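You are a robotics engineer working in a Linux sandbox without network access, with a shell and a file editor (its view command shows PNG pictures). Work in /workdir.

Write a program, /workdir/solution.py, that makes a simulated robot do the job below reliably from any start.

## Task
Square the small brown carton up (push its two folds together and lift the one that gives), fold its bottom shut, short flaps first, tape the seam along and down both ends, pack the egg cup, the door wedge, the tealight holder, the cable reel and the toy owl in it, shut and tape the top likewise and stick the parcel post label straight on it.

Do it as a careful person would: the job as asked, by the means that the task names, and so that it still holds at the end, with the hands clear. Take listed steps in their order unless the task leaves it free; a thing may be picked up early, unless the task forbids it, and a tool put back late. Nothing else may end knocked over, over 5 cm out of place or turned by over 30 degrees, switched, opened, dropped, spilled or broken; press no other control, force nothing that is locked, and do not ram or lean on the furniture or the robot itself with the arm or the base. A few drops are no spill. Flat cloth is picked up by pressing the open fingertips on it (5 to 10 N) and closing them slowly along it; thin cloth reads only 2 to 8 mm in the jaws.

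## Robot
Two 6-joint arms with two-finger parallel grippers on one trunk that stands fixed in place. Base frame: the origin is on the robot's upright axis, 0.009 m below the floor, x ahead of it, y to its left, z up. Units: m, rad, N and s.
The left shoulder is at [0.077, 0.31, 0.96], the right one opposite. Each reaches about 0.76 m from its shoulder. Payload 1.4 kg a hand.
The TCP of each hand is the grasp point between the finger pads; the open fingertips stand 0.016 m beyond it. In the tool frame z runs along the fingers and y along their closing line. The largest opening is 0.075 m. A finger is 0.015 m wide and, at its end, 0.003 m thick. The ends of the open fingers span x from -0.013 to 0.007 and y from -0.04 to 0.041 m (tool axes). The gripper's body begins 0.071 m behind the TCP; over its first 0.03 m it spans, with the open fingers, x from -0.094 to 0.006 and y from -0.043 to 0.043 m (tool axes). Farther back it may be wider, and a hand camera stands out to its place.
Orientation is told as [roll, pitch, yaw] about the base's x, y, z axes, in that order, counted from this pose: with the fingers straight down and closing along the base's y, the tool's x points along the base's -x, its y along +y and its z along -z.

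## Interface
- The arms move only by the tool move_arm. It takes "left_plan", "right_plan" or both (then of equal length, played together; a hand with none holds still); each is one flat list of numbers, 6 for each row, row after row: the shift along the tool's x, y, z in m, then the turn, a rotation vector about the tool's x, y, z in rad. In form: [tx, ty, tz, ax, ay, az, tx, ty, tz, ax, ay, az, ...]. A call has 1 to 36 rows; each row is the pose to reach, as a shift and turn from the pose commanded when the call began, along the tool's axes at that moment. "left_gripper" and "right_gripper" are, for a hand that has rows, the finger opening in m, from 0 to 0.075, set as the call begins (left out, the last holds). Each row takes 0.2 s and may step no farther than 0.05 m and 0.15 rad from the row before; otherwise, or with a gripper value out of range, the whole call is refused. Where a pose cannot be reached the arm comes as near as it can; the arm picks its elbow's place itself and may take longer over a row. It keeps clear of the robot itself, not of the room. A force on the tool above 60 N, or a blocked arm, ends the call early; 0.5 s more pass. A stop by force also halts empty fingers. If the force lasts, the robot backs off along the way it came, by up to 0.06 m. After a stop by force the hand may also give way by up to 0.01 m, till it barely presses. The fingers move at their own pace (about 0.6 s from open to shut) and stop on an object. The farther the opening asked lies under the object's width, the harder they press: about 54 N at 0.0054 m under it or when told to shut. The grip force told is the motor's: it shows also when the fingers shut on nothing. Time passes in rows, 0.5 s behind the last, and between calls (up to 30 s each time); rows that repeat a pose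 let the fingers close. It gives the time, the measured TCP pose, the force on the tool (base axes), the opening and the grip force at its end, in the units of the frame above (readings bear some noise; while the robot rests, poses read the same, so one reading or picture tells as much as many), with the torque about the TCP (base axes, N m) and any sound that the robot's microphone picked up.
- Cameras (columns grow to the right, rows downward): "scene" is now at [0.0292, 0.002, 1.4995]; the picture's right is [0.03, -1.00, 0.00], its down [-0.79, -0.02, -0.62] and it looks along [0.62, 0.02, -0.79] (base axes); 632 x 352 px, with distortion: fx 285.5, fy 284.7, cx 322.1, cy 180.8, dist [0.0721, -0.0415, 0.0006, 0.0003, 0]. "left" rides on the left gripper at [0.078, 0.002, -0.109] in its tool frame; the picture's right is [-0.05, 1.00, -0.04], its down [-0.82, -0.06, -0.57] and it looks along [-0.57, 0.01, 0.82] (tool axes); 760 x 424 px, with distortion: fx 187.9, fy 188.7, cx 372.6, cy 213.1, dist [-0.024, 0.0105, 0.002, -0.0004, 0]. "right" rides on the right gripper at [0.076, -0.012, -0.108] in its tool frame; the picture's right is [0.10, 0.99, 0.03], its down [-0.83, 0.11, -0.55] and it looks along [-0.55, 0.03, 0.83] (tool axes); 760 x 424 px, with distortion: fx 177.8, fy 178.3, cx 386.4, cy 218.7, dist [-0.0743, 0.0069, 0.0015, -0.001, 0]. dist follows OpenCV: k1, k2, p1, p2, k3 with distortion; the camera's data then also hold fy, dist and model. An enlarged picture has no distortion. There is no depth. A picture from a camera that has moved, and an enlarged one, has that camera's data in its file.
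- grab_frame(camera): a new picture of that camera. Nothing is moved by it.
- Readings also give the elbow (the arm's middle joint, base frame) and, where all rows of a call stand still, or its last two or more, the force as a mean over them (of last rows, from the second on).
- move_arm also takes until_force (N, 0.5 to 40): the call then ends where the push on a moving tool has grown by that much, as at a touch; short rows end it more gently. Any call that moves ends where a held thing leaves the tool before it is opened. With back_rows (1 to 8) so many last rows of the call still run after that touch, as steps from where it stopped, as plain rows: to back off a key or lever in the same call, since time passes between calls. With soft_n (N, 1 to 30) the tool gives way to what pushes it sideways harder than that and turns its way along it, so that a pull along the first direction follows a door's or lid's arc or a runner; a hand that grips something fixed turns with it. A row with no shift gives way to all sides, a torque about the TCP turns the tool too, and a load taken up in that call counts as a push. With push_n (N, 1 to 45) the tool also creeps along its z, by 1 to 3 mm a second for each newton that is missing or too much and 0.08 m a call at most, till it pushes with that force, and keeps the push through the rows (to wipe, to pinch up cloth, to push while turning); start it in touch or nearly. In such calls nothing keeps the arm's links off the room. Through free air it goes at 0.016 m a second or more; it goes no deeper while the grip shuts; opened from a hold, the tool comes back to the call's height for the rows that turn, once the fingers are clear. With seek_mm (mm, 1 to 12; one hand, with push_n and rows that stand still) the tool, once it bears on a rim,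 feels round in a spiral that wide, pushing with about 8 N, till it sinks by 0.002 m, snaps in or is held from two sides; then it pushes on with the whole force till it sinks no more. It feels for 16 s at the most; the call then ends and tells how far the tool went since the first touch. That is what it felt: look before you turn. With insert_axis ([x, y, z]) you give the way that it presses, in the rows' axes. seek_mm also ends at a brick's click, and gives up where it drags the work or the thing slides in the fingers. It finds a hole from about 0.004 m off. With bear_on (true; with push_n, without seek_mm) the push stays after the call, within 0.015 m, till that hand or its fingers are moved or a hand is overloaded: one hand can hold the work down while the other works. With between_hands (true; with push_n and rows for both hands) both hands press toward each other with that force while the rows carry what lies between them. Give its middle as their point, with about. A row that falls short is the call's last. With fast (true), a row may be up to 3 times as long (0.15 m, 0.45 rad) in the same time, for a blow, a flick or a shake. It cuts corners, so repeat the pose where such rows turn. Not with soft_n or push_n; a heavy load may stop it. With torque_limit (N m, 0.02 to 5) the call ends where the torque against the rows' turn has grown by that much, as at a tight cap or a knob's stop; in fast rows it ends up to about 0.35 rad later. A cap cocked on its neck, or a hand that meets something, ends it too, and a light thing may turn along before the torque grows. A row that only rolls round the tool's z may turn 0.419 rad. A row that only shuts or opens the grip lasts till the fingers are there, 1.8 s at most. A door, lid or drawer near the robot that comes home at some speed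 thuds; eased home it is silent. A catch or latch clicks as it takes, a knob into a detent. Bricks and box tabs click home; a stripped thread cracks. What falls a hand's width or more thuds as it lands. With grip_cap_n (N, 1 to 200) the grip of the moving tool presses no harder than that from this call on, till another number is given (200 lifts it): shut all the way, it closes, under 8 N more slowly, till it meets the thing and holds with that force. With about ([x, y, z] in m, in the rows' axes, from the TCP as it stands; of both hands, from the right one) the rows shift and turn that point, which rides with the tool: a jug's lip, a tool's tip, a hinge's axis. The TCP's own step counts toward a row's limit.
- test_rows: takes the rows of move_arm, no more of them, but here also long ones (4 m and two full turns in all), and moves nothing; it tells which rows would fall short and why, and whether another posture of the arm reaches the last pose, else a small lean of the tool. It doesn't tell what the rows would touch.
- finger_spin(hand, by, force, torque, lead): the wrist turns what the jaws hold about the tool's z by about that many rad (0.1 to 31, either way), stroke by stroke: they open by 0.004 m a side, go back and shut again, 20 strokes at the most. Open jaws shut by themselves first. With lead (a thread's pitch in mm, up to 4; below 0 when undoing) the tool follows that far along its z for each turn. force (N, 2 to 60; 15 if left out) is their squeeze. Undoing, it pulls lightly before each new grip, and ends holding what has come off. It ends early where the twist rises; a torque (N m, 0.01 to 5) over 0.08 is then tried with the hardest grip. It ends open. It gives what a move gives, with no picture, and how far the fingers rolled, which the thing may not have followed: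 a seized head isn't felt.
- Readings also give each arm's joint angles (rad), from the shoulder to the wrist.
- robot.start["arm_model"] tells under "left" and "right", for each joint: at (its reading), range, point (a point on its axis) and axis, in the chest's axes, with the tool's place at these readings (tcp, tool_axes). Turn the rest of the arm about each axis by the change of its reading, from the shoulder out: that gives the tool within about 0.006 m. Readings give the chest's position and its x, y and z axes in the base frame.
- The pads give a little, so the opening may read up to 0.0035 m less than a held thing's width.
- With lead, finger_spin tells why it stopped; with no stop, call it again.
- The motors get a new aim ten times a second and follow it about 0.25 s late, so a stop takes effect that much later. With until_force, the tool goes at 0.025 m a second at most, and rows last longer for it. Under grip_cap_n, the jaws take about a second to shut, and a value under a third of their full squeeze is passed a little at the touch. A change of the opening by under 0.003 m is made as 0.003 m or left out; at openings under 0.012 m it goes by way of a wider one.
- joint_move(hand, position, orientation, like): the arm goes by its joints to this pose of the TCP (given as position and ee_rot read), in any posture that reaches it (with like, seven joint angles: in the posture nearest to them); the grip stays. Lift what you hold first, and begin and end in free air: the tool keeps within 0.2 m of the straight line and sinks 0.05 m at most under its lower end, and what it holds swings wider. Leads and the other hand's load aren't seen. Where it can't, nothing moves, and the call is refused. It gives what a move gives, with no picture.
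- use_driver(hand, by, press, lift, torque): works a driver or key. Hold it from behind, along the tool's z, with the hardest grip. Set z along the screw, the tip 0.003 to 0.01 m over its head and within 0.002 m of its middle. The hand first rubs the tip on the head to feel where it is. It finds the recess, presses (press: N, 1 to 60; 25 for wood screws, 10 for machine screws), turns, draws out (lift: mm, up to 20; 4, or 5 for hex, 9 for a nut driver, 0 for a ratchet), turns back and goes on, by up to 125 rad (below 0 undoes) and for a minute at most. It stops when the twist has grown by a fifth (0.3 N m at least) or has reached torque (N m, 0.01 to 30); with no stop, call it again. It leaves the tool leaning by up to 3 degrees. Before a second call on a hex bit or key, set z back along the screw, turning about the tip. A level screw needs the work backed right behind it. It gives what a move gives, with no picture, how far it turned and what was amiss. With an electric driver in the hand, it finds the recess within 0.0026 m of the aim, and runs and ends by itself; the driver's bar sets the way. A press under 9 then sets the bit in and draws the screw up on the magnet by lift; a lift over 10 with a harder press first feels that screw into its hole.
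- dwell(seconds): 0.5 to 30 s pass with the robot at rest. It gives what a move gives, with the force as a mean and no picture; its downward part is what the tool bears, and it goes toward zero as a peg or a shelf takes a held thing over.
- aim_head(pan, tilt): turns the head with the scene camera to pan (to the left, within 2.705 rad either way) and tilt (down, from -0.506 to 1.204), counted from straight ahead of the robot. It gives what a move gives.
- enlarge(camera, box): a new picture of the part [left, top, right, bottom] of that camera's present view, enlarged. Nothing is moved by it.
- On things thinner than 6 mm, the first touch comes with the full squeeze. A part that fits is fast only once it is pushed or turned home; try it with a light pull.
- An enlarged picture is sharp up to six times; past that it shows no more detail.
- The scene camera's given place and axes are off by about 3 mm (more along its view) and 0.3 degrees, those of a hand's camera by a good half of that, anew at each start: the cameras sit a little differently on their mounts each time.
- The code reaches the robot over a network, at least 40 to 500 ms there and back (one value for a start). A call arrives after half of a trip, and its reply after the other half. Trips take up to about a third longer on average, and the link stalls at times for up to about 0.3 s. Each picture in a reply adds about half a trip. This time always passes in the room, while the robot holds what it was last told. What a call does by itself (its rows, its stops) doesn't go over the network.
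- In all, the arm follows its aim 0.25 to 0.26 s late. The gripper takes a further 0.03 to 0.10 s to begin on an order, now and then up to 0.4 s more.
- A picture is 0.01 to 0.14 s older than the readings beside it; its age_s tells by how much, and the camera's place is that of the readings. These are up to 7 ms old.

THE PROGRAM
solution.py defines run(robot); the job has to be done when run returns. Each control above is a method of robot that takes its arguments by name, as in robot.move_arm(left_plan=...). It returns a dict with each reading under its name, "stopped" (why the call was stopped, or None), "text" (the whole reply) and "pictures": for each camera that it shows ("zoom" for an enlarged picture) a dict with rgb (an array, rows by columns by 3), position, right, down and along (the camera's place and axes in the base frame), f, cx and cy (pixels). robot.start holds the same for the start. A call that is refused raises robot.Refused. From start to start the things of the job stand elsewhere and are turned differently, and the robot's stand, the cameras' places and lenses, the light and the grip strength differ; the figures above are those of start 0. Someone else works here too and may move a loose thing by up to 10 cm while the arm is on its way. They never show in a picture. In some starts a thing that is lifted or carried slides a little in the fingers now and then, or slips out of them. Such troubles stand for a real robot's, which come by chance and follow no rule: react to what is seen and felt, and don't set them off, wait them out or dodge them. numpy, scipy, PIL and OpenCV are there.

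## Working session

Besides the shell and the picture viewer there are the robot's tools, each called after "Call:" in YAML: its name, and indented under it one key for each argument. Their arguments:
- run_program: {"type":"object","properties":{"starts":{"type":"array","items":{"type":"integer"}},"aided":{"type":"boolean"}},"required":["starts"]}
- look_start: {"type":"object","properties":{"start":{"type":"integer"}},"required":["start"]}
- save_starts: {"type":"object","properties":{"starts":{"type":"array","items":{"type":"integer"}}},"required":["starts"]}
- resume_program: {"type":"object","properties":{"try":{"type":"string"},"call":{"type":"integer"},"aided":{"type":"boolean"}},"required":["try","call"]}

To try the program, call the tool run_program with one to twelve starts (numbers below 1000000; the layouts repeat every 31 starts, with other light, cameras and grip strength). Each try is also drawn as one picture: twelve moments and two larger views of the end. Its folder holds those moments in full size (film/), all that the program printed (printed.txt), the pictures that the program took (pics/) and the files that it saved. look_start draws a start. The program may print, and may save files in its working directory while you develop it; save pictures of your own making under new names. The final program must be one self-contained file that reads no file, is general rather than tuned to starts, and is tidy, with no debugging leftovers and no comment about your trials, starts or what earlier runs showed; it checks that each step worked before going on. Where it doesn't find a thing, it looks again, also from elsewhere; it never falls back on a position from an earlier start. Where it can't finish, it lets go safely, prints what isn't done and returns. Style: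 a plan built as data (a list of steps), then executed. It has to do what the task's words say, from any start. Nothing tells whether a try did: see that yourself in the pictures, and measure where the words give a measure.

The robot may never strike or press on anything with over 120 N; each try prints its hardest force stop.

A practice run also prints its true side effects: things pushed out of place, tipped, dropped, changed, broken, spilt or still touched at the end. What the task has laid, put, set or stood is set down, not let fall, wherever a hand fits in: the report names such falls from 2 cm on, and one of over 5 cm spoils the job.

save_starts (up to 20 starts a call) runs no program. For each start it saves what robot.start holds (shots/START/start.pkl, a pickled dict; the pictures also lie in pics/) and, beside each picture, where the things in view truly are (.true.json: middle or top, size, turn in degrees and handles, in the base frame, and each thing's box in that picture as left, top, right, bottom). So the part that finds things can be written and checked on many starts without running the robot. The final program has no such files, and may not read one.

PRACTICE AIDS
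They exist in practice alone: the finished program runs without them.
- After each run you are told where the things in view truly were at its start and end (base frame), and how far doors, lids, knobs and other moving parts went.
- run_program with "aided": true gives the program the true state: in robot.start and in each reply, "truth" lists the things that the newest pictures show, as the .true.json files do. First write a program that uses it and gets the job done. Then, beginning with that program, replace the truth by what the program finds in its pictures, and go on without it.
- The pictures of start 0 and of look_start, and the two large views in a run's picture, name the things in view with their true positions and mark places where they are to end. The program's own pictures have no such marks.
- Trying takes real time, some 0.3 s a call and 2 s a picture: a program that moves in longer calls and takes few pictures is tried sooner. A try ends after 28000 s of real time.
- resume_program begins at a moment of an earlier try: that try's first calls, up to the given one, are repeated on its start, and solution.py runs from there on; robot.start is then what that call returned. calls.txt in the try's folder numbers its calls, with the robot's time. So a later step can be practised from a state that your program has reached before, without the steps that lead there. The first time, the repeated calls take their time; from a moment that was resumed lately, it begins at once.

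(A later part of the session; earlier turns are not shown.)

```bash
cd /workdir && cat src/label.py src/main.py
```

```text
from pack import *  # LOCAL

# ---------------------------------------------------------------- the label

LABEL_BITE = 0.014


def label_grip(label, side, slant, pitch, slope=0):
    """The hand on the label's end, which it bends up by pitch, while the label rises by slope from its other end."""
    point = label.at(LABEL_LENGTH / 2, 0, 0) - (LABEL_LENGTH - LABEL_BITE) * leaning(label.R[:, 0], (90 - slope) * DEG)
    R = label.R @ rot(LEFT, pitch * DEG) @ rot(UP, slant * DEG)
    return fingertips(point, R[:, 0], side * R[:, 1])


def label_place(lid, end, flap):
    return lid * Pose([0, 0.033 * flap, 0], rot(UP, end * DEG))


def plan_label(bench, label, turns):
    """The hand, grip, place and turn of the carton that suit both taking the label and laying it."""
    rig, lid, plans = bench.rig, bench.carton.lid(), []
    for hand, side, slant in itertools.product(HANDS, (1, -1), (0, -20, 20, -40, 40)):
        def taking(pitch):
            pose = label_grip(label, side, slant, pitch)
            return [pose.moved(-0.035 * label.R[:, 0]), pose, label_grip(label, side, slant, pitch, 50).moved(0.04 * UP)]

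        def laying(pitch, end, flap, turn):
            place = label_place(lid.turned(UP, turn * DEG), end, flap)
            pose = label_grip(place, side, slant, pitch, 5)
            return [label_grip(place, side, slant, pitch, pitch + 15).moved(0.03 * UP), pose, pose.back(0.04)]

        take, first = choose(rig, hand, {(pitch,): pitch / 100 for pitch in (4, 12, 20, 28, 36)}, taking, 0.036,
                             [rig.obstacles['feeder']] * 3, ('feeder', 'arm'))
        options = {(pitch, end, flap, turn): pitch / 100 + (flap > 0) / 10 + (turn != 0) * 5
                   for pitch, end, flap, turn in itertools.product((22, 32, 42), (0, 180), (-1, 1), turns)
                   if rig.arm[hand].side * heading(bearing(lid.R[:, 0]) + (turn + end) * DEG)[1] > -0.2}
        lay, second = choose(rig, hand, options, laying, 0.015, None, ('carton', 'arm'))
        plans.append((first + second + abs(slant) / 150, hand, (side, slant), take[0], lay))
    log('label plan', min(plans))  # DEV
    return min(plans)[1:]


def peel_label(bench, hand, *grip):
    rig, label = bench.rig, bench.label
    rig.travel(hand, label_grip(label, *grip).moved(0.03 * (UP - label.R[:, 0])), 0.036)
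    require(norm((bench.see_label() or label).p - label.p) < 0.015, 'the label has been moved')
    label = label.moved(see_label_shift(rig.look(hand), bench.level, label)) * Pose(0.002 * bench.attempt * AHEAD)
    pose = label_grip(label, *grip)
    for gap in (0.03, 0.014):
        rig.move({hand: pose.moved(-gap * label.R[:, 0])}, step=0.01, rest=1)
    rig.move({hand: pose.moved(rig.lag(hand) + rig.random.normal(0, rig.whim / 120, 3))}, step=0.01, rest=1)
    rig.grip(hand, 0, 6, grip_cap_n=30)
    rig.move({hand: [label_grip(label, *grip, slope) for slope in (15, 30, 50)]}, step=0.006)
    rig.move({hand: rig.aim[hand].moved(0.04 * UP)}, step=0.006, rest=1)
    bench.load[hand] = 'label'
    rig.held[hand] = np.c_[rig.aim[hand].local([label.at(u, v, 0.097 - u) for u in (0.045, 0.015) for v in (-0.02, 0.02)]), [0.025] * 4]


def dabs(aims):
    """Presses on one spot after another; wiping would drag the carton along."""
    return [row for aim in aims for row in (eased(aim, 0.012), eased(aim), aim, aim, aim, eased(aim), eased(aim, 0.012))]


def lay_label(bench, hand, grip, pitch, end, flap):
    """Lays the label on, free end first; the other hand presses it down and pins it while the fingers draw out."""
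    rig, presser, place = bench.rig, OTHER[hand], label_place(bench.carton.lid(), end, flap)
    rig.travel(hand, label_grip(place, *grip, pitch, pitch + 15).moved(0.03 * UP))
    seen = bench.see_label()
    if seen and norm(seen.p - bench.label.p) < 0.05:
        bench.load[hand] = rig.held[hand] = None
        raise Failed('the label has stayed on its feeder')
    bench.confirm_carton()
    rig.true_up(hand)
    rig.held[hand] = None
    rig.move({hand: [label_grip(place, *grip, pitch, slope) for slope in np.linspace(pitch + 15, 4, 5)]}, step=0.006, rest=1)
    spots = [Touch(place.at(u, 0, 0), -8 * UP) for u in np.linspace(0.05, -0.05, 8)]
    aims = steer(rig, {presser: spots[:5]}, [bench.carton.panels()] * 5)[presser]
    bring(rig, {presser: eased(aims[0], 0.025)})
    rig.move({presser: dabs(aims)[:-2] + [Aim(aims[-1], -20 * UP)]}, step=0.008, rest=1)
    rig.grip(hand, 0.012)
    bench.load[hand] = None
    rig.move({hand: rig.aim[hand].back(0.05)}, step=0.004, rest=1)
    rig.park(hand)
    rest = [Aim(aims[-1].moved(spot.point - spots[4].point), spot.force) for spot in spots[4:]]
    rig.move({presser: dabs(rest)[4:] + [eased(rest[-1], 0.04)]}, step=0.008)
    rig.park()


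def label_on_lid(bench):
    lid = bench.find_carton().lid()
    label = see_label(bench.view_of(lid.p, 0.25), bench.level, lid.p[2], lid.R[:, 0])
    return lid.inv() * label if label and norm(label.p - lid.p) < 0.09 else None


def stick_label(bench):
    if not (bench.attempt and 'label' not in bench.load.values() and label_on_lid(bench)):
        if 'label' not in bench.load.values():
            turn = plan_label(bench, bench.find_label(), range(-90, 90, 15))[-1][-1]
            set_carton(bench, bench.spot, bearing(bench.carton.pose.R[:, 0]) + turn * DEG, 0.03)
            bench.rig.park()
            bench.find_carton()
            hand, grip, pitch, lay = plan_label(bench, bench.find_label(), [0])
            bench.label_plan = hand, grip, *lay[:3]
            peel_label(bench, hand, *grip, pitch)
        lay_label(bench, *bench.label_plan)
    label = label_on_lid(bench)
    log('label on lid', label)  # DEV
    require(label and abs(bearing(label.R[:, 0])) < 10 * DEG, 'the label does not lie straight on the carton')
from label import *  # LOCAL

# ---------------------------------------------------------------- the plan

ATTEMPTS = 10


def shutting(end, peak, seconds):
    return [('fold the short %s flaps' % end, fold_short_flaps, peak, seconds),
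            ('fold the long %s flaps' % end, fold_long_flaps, peak, seconds),
            ('tape the %s seam from one end' % end, tape_end),
            ('turn the carton end for end', half_turn),
            ('tape the %s seam from the other end' % end, tape_end)]


PLAN = [('find the things', survey),
        ('calibrate the left hand', calibrate, 'left'),
        ('calibrate the right hand', calibrate, 'right'),
        ('lay the tape gun aside', lay_gun_aside),
        ('square the carton up', square_up),
        ('stand the carton bottom up', stand_bottom_up),
        ('lay the tape gun ready', lay_gun_ready),
        *shutting('bottom', 150, 30),
        ('turn the carton over', turn_over),
        *[('pack the ' + name, pack, name) for name in ITEMS],
        *shutting('top', 142, 120),
        ('stick the label on', stick_label),
        ('put the tape gun back', put_gun_back)]


def get_clear(bench):
    """Takes the hands off what they touch, lays what they hold back where it was and parks them."""
    rig = bench.rig

    def lift(hand):
        if bench.has_lost(hand):
            bench.let_go(hand)
        if rig.room(hand, rig.joints(hand)[None], None, ('arm', 'stand'))[0] < 0.02:
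            pose = rig.pose(hand).moved(-0.015 * unit(rig.aim[hand].force))
            ends = [pose.back(0.02).moved(0.07 * UP + shift) for shift in rig.random.normal(0, rig.whim / 30, (12, 3))]
            freest = rig.room(hand, rig.arm[hand].inverse(ends)[0]).argmax()
            rig.move({hand: [rig.pose(hand), pose, ends[freest]]}, step=0.012)

    try:
        rig.move({hand: rig.pose(hand) for hand in HANDS})
        lift('right')
    finally:
        lift('left')
    for hand in HANDS:
        if bench.load[hand] not in (None, 'label'):
            lay_down(bench, hand, bench.taken[hand])
    rig.park()


def carry_out(bench, name, step, *arguments):
    """Tries a step till its own checks pass; the first few repeats each go about it more firmly and more freely."""
    for count in range(ATTEMPTS):
        bench.attempt = min(count, 3)
        bench.rig.whim = 0.15 * bench.attempt
        try:
            if bench.attempt:
                get_clear(bench)
                if bench.carton:
                    bench.find_carton()
            begin_step(bench, name)  # DEV
            step(bench, *arguments)
            return True
        except (Failed, ValueError, LookupError, ArithmeticError, cv2.error) as trouble:
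            print('%s: %s' % (name, trouble))
            failed_step(bench, trouble)  # DEV
    return False


def run(robot):
    bench = Bench(Rig(robot))
    bench = dev_begin(bench, PLAN)  # DEV
    for k, step in enumerate(PLAN):
        if not carry_out(bench, *step):
            carry_out(bench, 'let go', get_clear)
            print('Not done: %s.' % '; '.join(name for name, *_ in PLAN[k:]))
            return
    print('The parcel is packed, taped and labelled.')
```

```bash
cd /workdir && cat src/bench.py
```

```text
from touch import *  # LOCAL

# ---------------------------------------------------------------- what is known of the table


class Bench:
    """The table and the things on it, as the head's camera places them."""

    def __init__(self, rig):
        self.rig = rig
        self.items, self.load, self.taken = {}, dict.fromkeys(HANDS), {}
        self.wide = self.view = self.level = self.table = self.tray = self.spot = self.packing_spot = self.squaring_place = None
        self.carton = self.shapes = self.gun = self.gun_home = self.gun_rest = self.label = self.label_plan = None
        self.attempt, self.lane, self.alarm = 0, 0.0, Pose(np.zeros(3))

    def view_of(self, point, half):
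        """An enlarged picture from the head, this far (rad) to either side of a point."""
        wide = self.wide
        reach = min(half * wide.K[0, 0], wide.w / 2 - 1) * vec(1, wide.h / wide.w)
        middle = np.clip(wide.project(point), reach, vec(wide.w, wide.h) - reach)
        self.view = self.rig.look('scene', [*middle - reach, *middle + reach])
        return self.view

    def overview(self):
        return self.view_of(self.wide.pose.at(0, 0, 1), 0.8)

    def hand_view(self, hand, points, side=UP, boxes=()):
        rig = self.rig
        rig.travel(hand, rig.arm[hand].forward(viewing_postures(rig, hand, points, side, boxes)[0]))
        return rig.look(hand)

    def seek(self, name, see, place, half, hand=None, middle=lambda thing: thing.pose.p):
        """Looks where a thing should be, then all over the table with the arms aside, then through the free hands.

        A hand that is over it looks first, but the head has the last word on whether it has been moved."""
        found = hand and see(self.rig.look(hand))
        if not found or norm(middle(found) - place) > 0.03:
            found = see(self.view_of(place, half))
        if not found:
            self.rig.park()
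            found = see(self.view_of(place, half)) or see(self.overview())
            found = found and (see(self.view_of(middle(found), half)) or found)
        ahead = self.table.at(0.2, 0.65, 0)[0]
        for x, y in (np.clip(place[:2], (0.3, -0.85), (0.65, 0.4)), (ahead, 0.1), (ahead, -0.55)):
            hand = 'left' if y > -0.1 else 'right'
            if not found and self.load[hand] is None:
                found = see(self.hand_view(hand, ring(0.2, self.level) + (x, y, 0)))
                self.rig.park(hand)
        if not found:
            raise Failed('the %s is not to be seen' % name)
        return found

    def find_table(self):
        """Turns the head till it sees the flat carton, whose size tells the table's height."""
        guess = self.rig.now['chest position'][2] - 0.22
        for pan in (-0.3, 0.1, -0.7):
            self.rig.call('aim_head', pan=pan, tilt=1.0)
            self.wide = self.rig.look('scene')
            view = self.overview()
            carton = search_carton(view, guess, card_votes(view, guess, [], 4), 4, flat_carton(0.5, 0, guess, -90 * DEG), range(-80, 90, 10))
            found = see_level(self.view_of(carton.pose.p, 0.42), carton, guess)
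            if found:
                self.level, self.table = found[0], see_table(self.wide, found[0])
                self.rig.obstacles['table'] = [Box(self.table * Pose([0.4, 0.66, -0.3]), (0.41, 0.68, 0.3))]
                self.rig.obstacles['back'] = [Box(self.table * Pose([0.7, 1.0, 0]), (0.21, 0.35, 0.08))]
                return self.expect(found[1])
        raise Failed('the carton is not to be seen')

    def expect(self, carton, *others):
        """The carton should be like this from now on, though it may turn out like one of the others."""
        self.carton = carton.renamed()
        self.shapes = [self.carton] + [other.renamed() for other in others]
        self.rig.obstacles['carton'] = carton.panels()

    def see_carton(self, view):
        others = [box for name in ('tape gun', 'leaflet', *ITEMS) for box in self.rig.obstacles.get(name, ())]
        edging = Box(self.table * Pose([0, 0.66, -0.015]), (0.006, 0.68, 0.02))
        return see_carton(view, self.level, others + [edging], self.shapes)

    def find_carton(self):
        self.expect(self.seek('carton', self.see_carton, self.carton.pose.p, 0.47))
        compare(self)  # DEV
        return self.carton

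    def confirm_carton(self):
        """Makes sure that the carton was not moved while the arms were on their way. They hide much, so the same alarm is not believed twice."""
        seen = self.see_carton(self.view_of(self.carton.pose.p, 0.47))
        if seen and all(max(norm(seen.pose.p - pose.p), 0.1 * seen.pose.angle_to(pose)) > 0.012 + 0.006 * self.attempt
                        for pose in (self.carton.pose, self.alarm)):
            self.alarm = seen.pose
            self.expect(seen)
            raise Failed('the carton has been moved')

    def floor(self, eye, point):
        """The height that a loose thing stands at there; None off the table, too far off to be told, in the carton or behind something."""
        if self.rig.obstacles['table'][0].distance(point) > 0.04 or norm(point - eye) > 0.65 + eye[2] - self.level:
            return None
        boxes = [Box(box.pose, box.half + 0.005) for name in ('carton', 'tape gun') for box in self.rig.obstacles.get(name, ())]
        if ray_depths(eye, (point - eye)[None], boxes + [self.carton.inside()])[0] < 1:
            return None
        return self.level + 0.004 * (self.tray is None or self.tray.distance(point) < 0.01)

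    def find_item(self, name, hand=None):
        place = self.items[name].pose.p if name in self.items else self.table.at(0.2, 1.05, 0)
        item = self.seek(name, lambda view: see_item(view, self.level, name, self.floor, hand and self.items[name]), place, 0.3, hand)
        self.items[name], self.rig.obstacles[name] = item, [item]
        return item

    def find_tray(self, near):
        self.tray = see_tray(self.view_of(near, 0.3), self.level, near)
        self.rig.obstacles['tray'] = [self.tray]

    def find_gun(self, hand=None):
        def see(view):
            return see_gun(view, self.level, *self.rig.obstacles['table'], self.gun, 1 - 0.1 * self.attempt * (view is self.view))

        def middle(gun):
            return gun.at(0.07, 0, 0) if gun else self.table.at(0.25, 0.3, 0)

        self.gun = self.seek('tape gun', see, middle(self.gun), 0.35, hand, middle)
        self.rig.obstacles['tape gun'] = gun_boxes(self.gun)
        return self.gun

    def see_label(self, view=None):
        return see_label(view or self.view_of(self.label.p, 0.22), self.level, self.level + FEEDER_HEIGHT, AHEAD, self.rig.obstacles['leaflet'])

    def find_label(self):
        place = self.label.p if self.label else self.table.at(0.4, 0.8, FEEDER_HEIGHT)
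        self.label = self.seek('label', self.see_label, place, 0.22, None, lambda label: label.p)
        self.rig.obstacles['feeder'] = [Box(self.label * Pose([0.026, 0, -FEEDER_HEIGHT / 2]), (0.06, 0.06, FEEDER_HEIGHT / 2))]
        return self.label

    def hold(self, hand, name, pose):
        """Notes that the hand has gripped a thing in this pose."""
        rig, self.load[hand], self.taken[hand] = self.rig, name, pose
        rig.obstacles.pop(name, None)
        if name in ITEMS:
            item = self.items[name]
            ends = item.pose.at(np.outer((-1, 1), (item.half[0] - item.half[1]) * AHEAD))
            rig.held[hand] = np.c_[pose.local(ends), np.full(2, item.half[1] + 0.003)]
        else:
            self.gun_home = self.gun_home or self.gun
            rig.held[hand] = np.c_[pose.local(self.gun.at(GUN_BALLS[:, :3])), GUN_BALLS[:, 3]]
            rig.payload[hand] = (GUN_WEIGHT, pose.local(self.gun.at(0.1, 0.01, 0)))

    def let_go(self, hand, pose=None):
        """Notes that the hand's load now stands where the hand has this pose or, with no pose, that it is lost."""
        rig, name = self.rig, self.load[hand]
        self.load[hand], rig.held[hand], rig.payload[hand] = None, None, (0.0, np.zeros(3))
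        if pose and name in ITEMS:
            self.items[name] = Box(pose * self.taken[hand].inv() * self.items[name].pose, self.items[name].half)
            rig.obstacles[name] = [self.items[name]]
        elif pose:
            self.gun = pose * self.taken[hand].inv() * self.gun
            rig.obstacles[name] = gun_boxes(self.gun)

    def has_lost(self, hand):
        return self.load[hand] not in (None, 'label') and self.rig.width(hand) < 0.01

    def confirm_load(self, hand):
        require(not self.has_lost(hand), 'the %s has slipped out of the hand' % self.load[hand])

    def free_spot(self, wish, radius, inset, ignore=(), shape=((0, 0, 0),)):
        """The place nearest to this one that leaves so much room round a shape and lies so far from the table's edge."""
        steps = np.arange(-0.25, 0.25, 0.005)
        spots = np.array([(wish[0] + x, wish[1] + y, self.level + 0.012) for x in steps for y in steps])
        room = np.min([box.distance(spots[:, None] + shape).min(1) for name, boxes in self.rig.obstacles.items()
                       if name not in ('table', *ignore) for box in boxes], 0)
        lack = np.maximum(radius - room, 0) + np.maximum(inset - self.table.local(spots)[:, 0], 0)
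        return spots[(norm(spots[:, :2] - wish[:2]) + 4 * lack).argmin(), :2]


def survey(bench):
    rig = bench.rig
    for hand in HANDS:
        rig.jump(hand, PARK[hand])
    bench.find_table()
    compare(bench, True)  # DEV
    rig.obstacles['leaflet'] = [see_leaflet(bench.wide, bench.level) or Box(bench.table * Pose([0.7, 0.5, 0]), (0.2, 0.3, 0.3))]
    bench.find_gun()
    bench.find_label()
    bench.find_tray(np.mean([bench.find_item(name).pose.p for name in ITEMS], 0))
    bench.spot = bench.free_spot(vec(0.39, -0.19), 0.165, max(0.105, bench.table.local((0.388, -0.22, 0))[0]), ('carton', 'tape gun'))
    bench.packing_spot = bench.free_spot(vec(0.37, bench.spot[1] - 0.12), 0.15, 0.095, ('carton', 'tape gun'))
    log('table', bench.table, 'spots', bench.spot, bench.packing_spot)  # DEV


def fit_arm(hand, views, carton, level):
    """The joint offsets, shift and camera mount with which all these pictures show the carton where it is."""
    arm, boxes = Arm(hand), carton.panels()

    def model(x):
        arm.shift = x[6:9]
        for view in views:
            view.pose = arm.forward(view.q + x[:6]) * Pose(x[9:12], rotv(x[12:])) * view.mount
            view.arms = arm.balls(view.q + x[:6], view.opening)
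        return boxes

    spreads = vec(.008, .01, .012, .04, .025, .04, .012, .008, .01, .002, .002, .002, .003, .003, .003)
    return fit_outline(views, level, model, spreads, (0.2, 0.14, 0.08, 0.05, 0.03, 0.02, 0.015))


def calibrate(bench, hand):
    """Learns where the hand truly is, by looking at the flat carton in postures as unlike as can be."""
    rig, carton = bench.rig, bench.find_carton()
    rim = carton.pose.at([(u, 0, v) for u in np.linspace(-.185, .185, 7) for v in (-.125, .125)] +
                         [(u, 0, v) for u in (-.185, .185) for v in (-.09, -.03, .03, .09)])
    rig.obstacles['carton'] = [Box(bench.table * Pose([0.4, 0.66, 0]), (0.45, 0.7, 0.08))]
    postures, picked, views = viewing_postures(rig, hand, rim)[:100], [0], []
    while len(picked) < 6:
        picked.append(norm((postures[:, None] - postures[picked]) * [2, 2, 2, 1, 1, .7]).min(1).argmax())
    for q in sorted(postures[picked], key=lambda q: q[5]):
        rig.travel(hand, rig.arm[hand].forward(q))
        rig.wait(0.5)
        views.append(rig.look(hand))
        views[-1].q, views[-1].opening = rig.read_joints(hand), rig.width(hand)
    rig.park(hand)
    bench.expect(carton)
    bench.confirm_carton()
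    x, share = fit_arm(hand, views, carton, bench.level)
    log('calib', hand, np.round(x[:6] / DEG, 1), np.round(x[6:12] * 1000, 1), '%.2f' % share)  # DEV
    require(share > 0.6 - 0.04 * bench.attempt, 'the %s hand does not find the carton where the head saw it' % hand)
    rig.offset[hand], rig.arm[hand].shift, rig.lens[hand] = x[:6], x[6:9], Pose(x[9:12], rotv(x[12:]))
    rig.aim[hand] = Aim(rig.pose(hand))
    rig.travel(hand, PARK[hand])
```

```bash
cd /workdir && cat src/rig.py
```

```text
from kin import *  # LOCAL

# ---------------------------------------------------------------- the robot


class View:
    """A picture with its camera."""

    def __init__(self, d):
        self.rgb = np.ascontiguousarray(d['rgb']).astype(np.uint8)
        u, _, vt = np.linalg.svd(np.column_stack([d['right'], d['down'], d['along']]))
        self.pose = Pose(d['position'], u @ vt)
        self.K = np.array([[d['f'], 0, d['cx'] - 0.5], [0, d.get('fy', d['f']), d['cy'] - 0.5], [0, 0, 1.0]])
        self.dist = np.array(d.get('dist', np.zeros(5)), float)
        self.h, self.w = self.rgb.shape[:2]

    def project(self, points, pose=None):
        c = (pose or self.pose).local(points)
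        z = np.maximum(c[..., 2], 1e-4)
        x, y = c[..., 0] / z, c[..., 1] / z
        k1, k2, p1, p2, k3 = self.dist
        r2 = np.minimum(x * x + y * y, 6.0)
        g = 1 + r2 * (k1 + r2 * (k2 + r2 * k3))
        xd = x * g + 2 * p1 * x * y + p2 * (r2 + 2 * x * x)
        yd = y * g + p1 * (r2 + 2 * y * y) + 2 * p2 * x * y
        return np.stack([self.K[0, 0] * xd + self.K[0, 2], self.K[1, 1] * yd + self.K[1, 2]], -1)

    def shows(self, points, rim=4):
        uv = self.project(points)
        return (self.pose.local(points)[..., 2] > 0.02) & np.all((uv > rim) & (uv < [self.w - rim, self.h - rim]), -1)

    def rays(self, pixels):
        pixels = np.asarray(pixels, float)
        n = cv2.undistortPointsIter(pixels.reshape(-1, 1, 2), self.K, self.dist, None, None,
                                    (cv2.TERM_CRITERIA_COUNT, 30, 0)).reshape(-1, 2)
        return (np.c_[n, np.ones(len(n))] @ self.pose.R.T).reshape(pixels.shape[:-1] + (3,))

    def on_level(self, pixels, z):
        d = self.rays(pixels)
        return self.pose.p + d * ((z - self.pose.p[2]) / d[..., 2])[..., None]


class Aim(Pose):
    """A pose of the tool, with the force that it is to exert at a point given in its own axes."""

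    def __init__(self, pose, force=None, point=None):
        super().__init__(pose.p, pose.R)
        self.force = np.array(getattr(pose, 'force', (0, 0, 0)) if force is None else force, float)
        self.point = np.array(getattr(pose, 'point', (0, 0, 0.013)) if point is None else point, float)

    def toward(self, other, share):
        return Aim(super().toward(other, share), self.force + share * (other.force - self.force), other.point)


PARK = {'left': Pose([0.10, 0.52, 1.0], from_rpy([0, 0, 1.3])), 'right': Pose([0.10, -0.52, 1.0], from_rpy([0, 0, -1.3]))}


class Rig:
    """The robot's controls, in true poses of the base frame."""

    def __init__(self, robot):
        self.robot = robot
        self.now = robot.start
        self.arm = {h: Arm(h) for h in HANDS}
        self.offset = {h: np.zeros(6) for h in HANDS}
        self.lens = {h: Pose(np.zeros(3)) for h in HANDS}
        self.payload = {h: (0.0, np.zeros(3)) for h in HANDS}
        self.held = {h: None for h in HANDS}
        self.berth, self.whim, self.random = 0.025, 0.0, np.random.default_rng(0)
        self.obstacles = {'stand': [Box(Pose([0.045, 0, 0.6]), (0.122, 0.45, 0.295)),
                                    Box(Pose([-0.04, 0, 1.2]), (0.05, 0.05, 0.4))]}
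        self.sent = {h: self.reading(h) for h in HANDS}
        self.aim = {h: Aim(self.pose(h)) for h in HANDS}
        self.camera = {h: View(self.now['pictures'][h]) for h in HANDS}
        for hand, view in self.camera.items():
            view.mount = self.reading(hand).inv() * view.pose

    def reading(self, hand):
        return Pose(self.now[hand + '_position'], from_rpy(self.now[hand + '_ee_rot']))

    def read_joints(self, hand):
        return self.arm[hand].joints(self.now[hand + '_joint angles'])

    def joints(self, hand):
        return self.read_joints(hand) + self.offset[hand]

    def pose(self, hand):
        return self.arm[hand].forward(self.joints(hand))

    def width(self, hand):
        return self.now[hand + '_gripper_width']

    def force(self, hand):
        """What the tool exerts at its aim's point, reckoned from how far the soft joints have given way."""
        arm, q, (weight, middle) = self.arm[hand], self.joints(hand), self.payload[hand]
        sent = arm.inverse([self.sent[hand].moved(arm.shift)])[0][0] + self.offset[hand]
        torques = (sent - q) * arm.STIFFNESS - arm.torques(q, weight * UP, middle)
        levers = np.column_stack([arm.torques(q, way, self.aim[hand].point) for way in np.eye(3)])
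        return np.linalg.lstsq(levers / arm.FRICTION[:, None], torques / arm.FRICTION, rcond=None)[0]

    def call(self, name, **arguments):
        try:
            reply = getattr(self.robot, name)(**arguments)
        except self.robot.Refused as refusal:
            raise Failed('%s was refused: %s' % (name, refusal)) from None
        if 'left_position' in reply:
            self.now = reply
        return reply

    def look(self, camera, box=None):
        """A new picture, or an enlarged part of it."""
        if box is None:
            view = View(self.call('grab_frame', camera=camera)['pictures'][camera])
        else:
            view = View(self.call('enlarge', camera=camera, box=[int(round(b)) for b in box])['pictures']['zoom'])
        if camera in HANDS:
            view.mount = self.reading(camera).inv() * view.pose
            view.pose = self.pose(camera) * self.lens[camera] * view.mount
        view.arms = tuple(np.concatenate(part) for part in zip(*(self.balls(h) for h in HANDS)))
        return view

    def balls(self, hand, q=None, opening=None):
        return self.arm[hand].balls(self.joints(hand) if q is None else q,
                                    self.width(hand) if opening is None else opening, self.held[hand])

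    def room(self, hand, q, opening=None, ignore=()):
        """For each of these postures, how far the arm stays from the obstacles, the other arm and itself."""
        middles, radii = self.balls(hand, q, opening)
        boxes = [box for name, boxes in self.obstacles.items() if name not in ignore for box in boxes]
        things = np.delete(np.min([box.distance(middles) for box in boxes], 0) - radii, Arm.SHOULDER, 1)
        own = norm(middles[:, Arm.OUTRIGGERS, None] - middles[:, None, Arm.UPPER]) - radii[Arm.OUTRIGGERS, None] - radii[Arm.UPPER]
        room = np.minimum(things.min(1), own.min((1, 2)) + 0.02)
        return room if 'arm' in ignore else np.minimum(room, self.apart((middles, radii), self.balls(OTHER[hand])))

    def apart(self, mine, theirs):
        """The gap between the arms' balls, less the berth that the robot insists on round its links."""
        a, b = (np.r_[radii[:18] - 0.01, radii[18:-9], radii[-9:] + self.berth] for _, radii in (mine, theirs))
        return ((norm(mine[0][:, :, None] - theirs[0]) - b).min(-1) - a).min(-1)

    def route(self, hand, start, goal, opening, leeway=0.0):
        """Postures that lead from start to goal clear of everything: two random trees, then short cuts.

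        The leeway lets it pass closer to the robot's own parts, which the robot guards anyway."""
        def room(q):
            gap = self.room(hand, q, opening)
            return np.minimum(gap + leeway, self.room(hand, q, opening, ('stand', 'arm'))) if leeway else gap

        ends, margin, weights = np.array([start, goal]), 0.02, vec(1, 1, 1, 0.6, 0.6, 0.4)
        at_ends = np.minimum(self.room(hand, ends, opening) - 0.002, margin)

        def line(a, b):
            return np.linspace(a, b, 2 + int(np.abs((b - a) * weights).sum() / 0.06))

        def clear(a, b):
            q = line(a, b)
            need = (at_ends + 0.04 * norm((q[:, None] - ends) * weights)).min(1)
            return np.all(room(q) >= np.minimum(need, margin))

        def rising(end):
            """The first branches lead straight up from an end, as far as there is room."""
            arm = self.arm[hand]
            q, slack = arm.inverse([arm.forward(ends[end]).moved(z * UP) for z in np.linspace(0.015, 0.12, 8)])
            free = np.cumprod((slack > 0.05) & (room(q) > min(at_ends[end], 0.008))).sum()
            return [[ends[end], *q[:count]] for count in range(free + 1)]

        random = self.random
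        low, high = np.maximum(Arm.LOW + [0, .3, .5, .1, .1, .1], ends.min(0) - 0.9), np.minimum(Arm.HIGH - .1, ends.max(0) + 0.9)
        trees, way = (rising(0), rising(1)), [start, goal] if clear(start, goal) else None
        for attempt in range(0 if way else 1600):
            mine, theirs = trees if attempt % 2 else trees[::-1]
            target = low + (high - low) * random.random(6)
            branch = min(mine, key=lambda b: norm((b[-1] - target) * weights))
            new = branch[-1] + (target - branch[-1]) * min(1, random.uniform(0.1, 0.6) / norm((target - branch[-1]) * weights))
            if clear(branch[-1], new):
                mine.append(branch + [new])
                facing = min(theirs, key=lambda b: norm((b[-1] - new) * weights))
                if clear(new, facing[-1]):
                    way = (mine[-1] + facing[::-1])[::1 if attempt % 2 else -1]
                    break
        if way is None and not leeway:
            return self.route(hand, start, goal, opening, 0.018)
        if way is None:
            raise NoWay('the %s arm finds no free way' % hand)
        for _ in range(40 if len(way) > 2 else 0):
            i, j = sorted(random.choice(len(way) - 1, 2, replace=False))
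            a, b = (way[k] + random.random() * (way[k + 1] - way[k]) for k in (i, j))
            if clear(a, b):
                way[i + 1:j + 1] = [a, b]
        return np.vstack([np.linspace(a, b, 2 + int(np.abs(b - a).max() / 0.1))[1:] for a, b in zip(way, way[1:])])

    def travel(self, hand, goal, opening=None):
        """Goes through free air to a pose, and sets the fingers on the way."""
        arm = self.arm[hand]
        goal = arm.reachable(goal)
        q = arm.inverse([self.aim[hand], goal])[0]
        way = self.route(hand, q[0], q[1], max(self.width(hand), opening or 0))
        path = [arm.forward(posture) for posture in way[:-1]] + [goal]
        self.move({hand: path}, None if opening is None else {hand: opening}, step=0.048, turn=0.14, rest=1)

    def commands(self, hand, aims):
        """The poses to send so that the soft joints come to rest at these aims."""
        arm = self.arm[hand]
        q = arm.inverse(aims)[0]
        weight, middle = self.payload[hand]
        torques = arm.torques(q, np.array([a.force for a in aims]), np.array([a.point for a in aims]))
        torques += arm.torques(q, weight * UP, middle)
        q = q - self.offset[hand] + torques / arm.STIFFNESS
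        q = np.clip(q, arm.LOW + [.01, .01, .42, .01, .01, .01], arm.HIGH - 0.01)
        return [Pose(p - arm.shift, R) for p, R in zip(*arm.chain(q)[:2])]

    def jump(self, hand, pose):
        """Goes to a pose by the joints; this also tells exactly what the arm was last sent."""
        sent = self.commands(hand, [Aim(pose)])[0]
        self.call('joint_move', hand=hand, position=sent.p.tolist(), orientation=to_rpy(sent.R).tolist())
        self.sent[hand], self.aim[hand] = sent, Aim(pose)

    def move(self, paths, grips=None, step=0.03, turn=0.12, rest=0, **options):
        """Plays the hands' lists of aims together."""
        paths = {h: [Aim(a) for a in (p if isinstance(p, list) else [p])] for h, p in paths.items()}
        rows = {h: [] for h in paths}
        last = {h: self.aim[h] for h in paths}
        for i in range(max(len(p) for p in paths.values())):
            goal = {h: p[min(i, len(p) - 1)] for h, p in paths.items()}
            for h, part in self.divide(last, goal, step, turn).items():
                rows[h] += part
            last = goal
        for h, aims in rows.items():
            for i in np.flatnonzero(self.arm[h].inverse(aims)[1] < 0):
                aims[i] = Aim(self.arm[h].reachable(aims[i]), aims[i].force, aims[i].point)
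            last[h], rows[h] = aims[-1], self.commands(h, aims)
        sends = {h: [self.sent[h]] for h in paths}
        for goal in zip(*rows.values()):
            for h, part in self.divide({h: sends[h][-1] for h in paths}, dict(zip(rows, goal)), 0.048, 0.14).items():
                sends[h] += part
        sends = {h: s[1:] + s[-1:] * rest for h, s in sends.items()}
        for first in range(0, len(sends[h]), 36):
            arguments = dict(options)
            for h in paths:
                steps = [self.sent[h].inv() * s for s in sends[h][first:first + 36]]
                arguments[h + '_plan'] = [float(v) for s in steps for v in (*s.p, *rlog(s.R))]
                if grips and h in grips and first == 0:
                    arguments[h + '_gripper'] = float(grips[h])
            reply = self.call('move_arm', **arguments)
            stopped = reply['stopped'] or ('out of reach' if 'out of reach' in reply['text'] else None)
            self.berth += 0.01 * ('would meet' in reply['text'] and 'body' not in reply['text'])
            for h in paths:
                self.sent[h] = self.reading(h) if stopped else sends[h][first:first + 36][-1]
                self.aim[h] = Aim(self.pose(h)) if stopped else last[h]
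            if stopped:
                raise Failed('the move was stopped: %s' % stopped)

    @staticmethod
    def divide(starts, goals, step, turn):
        """Equally many rows for each hand, none longer than this step and turn."""
        n = max(max(norm(goals[h].p - starts[h].p) / step, starts[h].angle_to(goals[h]) / turn,
                    norm(Aim(goals[h]).force - Aim(starts[h]).force) / 2.5) for h in goals)
        n = max(1, math.ceil(n - 1e-6))
        return {h: [starts[h].toward(goals[h], (k + 1) / n) for k in range(n)] for h in goals}

    def lag(self, hand):
        """What the joints' friction has left the tool short of its aim."""
        return np.clip(self.aim[hand].p - self.pose(hand).p, -0.012, 0.012)

    def true_up(self, hand):
        aim = self.aim[hand]
        self.move({hand: Aim(aim.moved(self.lag(hand)), aim.force, aim.point)}, rest=1)
        self.aim[hand] = aim

    def grip(self, hand, width, rows=4, **options):
        self.move({hand: [self.aim[hand]] * rows}, {hand: width}, **options)

    def wait(self, seconds):
        calls = math.ceil(seconds / 30)
        for _ in range(calls):
            self.call('dwell', seconds=max(0.5, seconds / calls))

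    def park(self, *hands):
        for hand in hands or [h for h in HANDS if self.held[h] is None]:
            if norm(self.aim[hand].p - PARK[hand].p) > 0.02:
                self.travel(hand, PARK[hand])
```

```bash
cd /workdir && cat src/touch.py; grep -n "free_spot" src/*.py
```

```text
from find import *  # LOCAL

# ---------------------------------------------------------------- choosing how to hold the hands

TIP = vec(0, 0, 0.011)
TIP_RADIUS = 0.006
UNREACHED = 1000.0


def all_turns(spacing=14 * DEG):
    """Tool axes, evenly spread, with the fingers anywhere from straight down to level."""
    turns = []
    for tilt in np.arange(0.5, 7) * spacing:
        for yaw in np.linspace(-math.pi, math.pi, round(2 * math.pi * math.sin(tilt) / spacing), endpoint=False):
            z = leaning(heading(yaw), tilt)
            turns += [axes(z, rot(z, roll) @ -heading(yaw)) for roll in np.arange(16) * math.pi / 8]
    return np.array(turns)


TURNS = all_turns()


def shortfall(value, wanted):
    return np.maximum(1 - value / wanted, 0) ** 2


def strain(rig, hand, p, R, opening=0.0, boxes=(), ignore=()):
    """The postures for these poses, and how awkward each is: near the arm's limits, these boxes or anything else.

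    The fingertips may touch the boxes. The rig's whim makes a repeated attempt choose differently."""
    q, slack = rig.arm[hand].solve(p, R)
    cost, kept = np.full(len(q), UNREACHED), slack > 0.02
    if kept.any():
        cost[kept] = 1.5 * shortfall(slack[kept], 0.3) + 2 * shortfall(rig.room(hand, q[kept], opening, ignore), 0.02)
    if kept.any() and boxes:
        middles, radii = rig.balls(hand, q[kept], opening)
        gaps = np.min([box.distance(middles) for box in boxes], 0) - radii
        cost[kept] += shortfall(gaps[:, np.r_[2:9, 11:18]].min(1), 0.008) + 2 * shortfall(gaps[:, 18:].min(1), 0.02)
    return q, cost + rig.whim * rig.random.random(len(q))


def rate(rig, hand, options, poses, opening=0.0, scenes=None, ignore=()):
    """The options' own costs, with how ill poses(*option) suit the arm added to them."""
    costs = []
    for k, column in enumerate(zip(*(poses(*option) for option in options))):
        p, R = np.array([pose.p for pose in column]), np.array([pose.R for pose in column])
        costs.append(strain(rig, hand, p, R, opening, scenes[k] if scenes else (), ignore)[1])
    rig.costs = np.array(costs)  # DEV
    return np.max(costs, 0) + 0.3 * np.mean(costs, 0) + list(options.values())


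def choose(rig, hand, options, *rating):
    """The best rated of the options, and its cost."""
    total = rate(rig, hand, options, *rating)
    log_choice(hand, list(options)[total.argmin()], total.min(), rig.costs[:, total.argmin()])  # DEV
    return list(options)[total.argmin()], total.min()


class Touch:
    """The shut fingers push on a point: with their tips, or with a flank just behind the tips if it is on an edge.

    With a twist, they should have turned so far about their push since the touch before."""
    FLANKS = unit([[-.72, .1, -.69], [-.72, -.1, -.69], [0, .2, -1], [0, -.2, -1]])

    def __init__(self, point, force, on_edge=False, twist=0.0):
        self.point, self.force, self.on_edge, self.twist = point, force, on_edge, twist

    def choices(self, rig, hand, boxes, ignore, keep=400):
        """The best poses for it, with their postures, balls and costs."""
        p = self.point - TIP_RADIUS * unit(self.force) - TURNS @ TIP
        q, cost = strain(rig, hand, p, TURNS, 0.0, boxes, ignore)
        push = unit(self.force) @ TURNS
        cost += 5 * (push @ self.FLANKS.T).max(1) ** 2 + 0.3 * (1 + TURNS[:, 2, 2]) if self.on_edge else 0.3 * (1 - push[:, 2])
        best = np.argsort(cost)[:keep]
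        if cost[best[0]] >= UNREACHED:
            raise Failed('the %s arm cannot reach there' % hand)
        middles, radii = rig.balls(hand, q[best], 0.0)
        return dict(touch=self, p=p[best], R=TURNS[best], q=q[best], cost=cost[best], middles=middles, radii=radii)


def cheapest(rig, choices, others):
    """The cheapest smooth way through the stages' choices that stays off the other arm's balls."""
    total, steps = 0, []
    for k, choice in enumerate(choices):
        if k:
            sums = total + 2 * (((choice['q'][:, None] - choices[k - 1]['q']) * [1, .5, .5, 1, 1, .6]) ** 2).sum(-1)
            if choice['touch'].twist:
                swept = np.cross(unit(choice['touch'].force), choices[k - 1]['R'], axisb=1, axisc=1)
                sums += 6 * (np.einsum('iab,jab->ij', choice['R'], swept) / 2 - choice['touch'].twist) ** 2
            steps.append(sums.argmin(1))
            total = sums.min(1)
        total = total + choice['cost']
        if others:
            total = total + 3 * shortfall(rig.apart((choice['middles'], choice['radii']), others[k]), 0.055)
    picks = [int(total.argmin())]
    for step in steps[::-1]:
        picks.insert(0, step[picks[0]])
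    return total.min(), picks


def steer(rig, touches, scenes, ignore=()):
    """An aim for each touch of one hand or both; scenes holds the boxes that are about at each."""
    ignore = ('carton', *ignore) + (('arm',) if len(touches) == 2 else ())
    choices = {h: [t.choices(rig, h, boxes, ignore) for t, boxes in zip(touches[h], scenes)] for h in touches}
    results = []
    for order in itertools.permutations(touches):
        picks, costs, others = {}, {}, None
        for h in order * len(order):
            costs[h], picks[h] = cheapest(rig, choices[h], others)
            others = [(c['middles'][i], c['radii']) for c, i in zip(choices[h], picks[h])]
        results.append((sum(costs.values()), picks))
    picks = min(results, key=lambda r: r[0])[1]
    log('steer %.1f' % min(r[0] for r in results), *[h[0] + ' ' + ','.join('%.0f' % (10 * c['cost'][i]) for c, i in zip(choices[h], picks[h])) for h in touches])  # DEV
    return {h: [Aim(Pose(c['p'][i], c['R'][i]), t.force) for t, c, i in zip(touches[h], choices[h], picks[h])]
            for h in touches}


def eased(aim, gap=0.0):
    """An aim without its force, drawn back by this gap."""
    return aim.moved(-gap * unit(aim.force))


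def fingertips(point, z, x):
    """The pose with the ends of the fingers at this point."""
    return Pose(point, axes(z, x)).back(0.016)


def viewing_postures(rig, hand, points, side=UP, boxes=()):
    """Postures, best first, in which the hand's camera sees these points from near by and from about this side."""
    arm, view, middle = rig.arm[hand], rig.camera[hand], points.mean(0)
    postures = rig.random.uniform([-1.3, -.5, .8, -1.3, -1.3, -1.8], [1.3, 1.1, 2.6, 1.3, 1.3, 1.8], (60000, 6))
    p, R = arm.chain(postures)[:2]
    away = p + R @ view.mount.p - middle
    postures = postures[(norm(away) < 0.5) & (unit(away) @ side > 0.55 + 0.4 * bool(boxes)) & ((unit(away) * R[..., 2]).sum(1) < -0.4)][:1500]
    rated = []
    for q in postures[rig.room(hand, postures) > 0.05] if len(postures) else ():
        view.pose, view.arms = arm.forward(q) * view.mount, rig.balls(hand, q)
        seen = view.shows(points, 15) & ~hidden(view, points) & (ray_depths(view.pose.p, points - view.pose.p, boxes) > 0.97)
        rated.append((seen.mean() - norm(view.pose.p - middle), q))
    if len(rated) < 6:
        raise Failed('the %s hand finds no place to look from' % hand)
    log('viewing', hand, len(rated), '%.2f' % max(r[0] for r in rated))  # DEV
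    return np.array([q for _, q in sorted(rated, key=lambda r: -r[0])])
src/bench.py:163:    def free_spot(self, wish, radius, inset, ignore=(), shape=((0, 0, 0),)):
src/bench.py:183:    bench.spot = bench.free_spot(vec(0.39, -0.19), 0.165, max(0.105, bench.table.local((0.388, -0.22, 0))[0]), ('carton', 'tape gun'))
src/bench.py:184:    bench.packing_spot = bench.free_spot(vec(0.37, bench.spot[1] - 0.12), 0.15, 0.095, ('carton', 'tape gun'))
src/pack.py:49:    spot = bench.free_spot(bench.packing_spot + (0.01, 0.22), 0.07, 0.06, [name])
src/tape.py:33:    spot = bench.free_spot(vec(0.42, -0.52), 0.06, 0.13, ['tape gun'], gun.at(GUN_BALLS[::2, :3]) - middle)
src/tape.py:127:    spot = bench.free_spot(bench.carton.pose.p, 0.16, 0.11, ['carton'])
```

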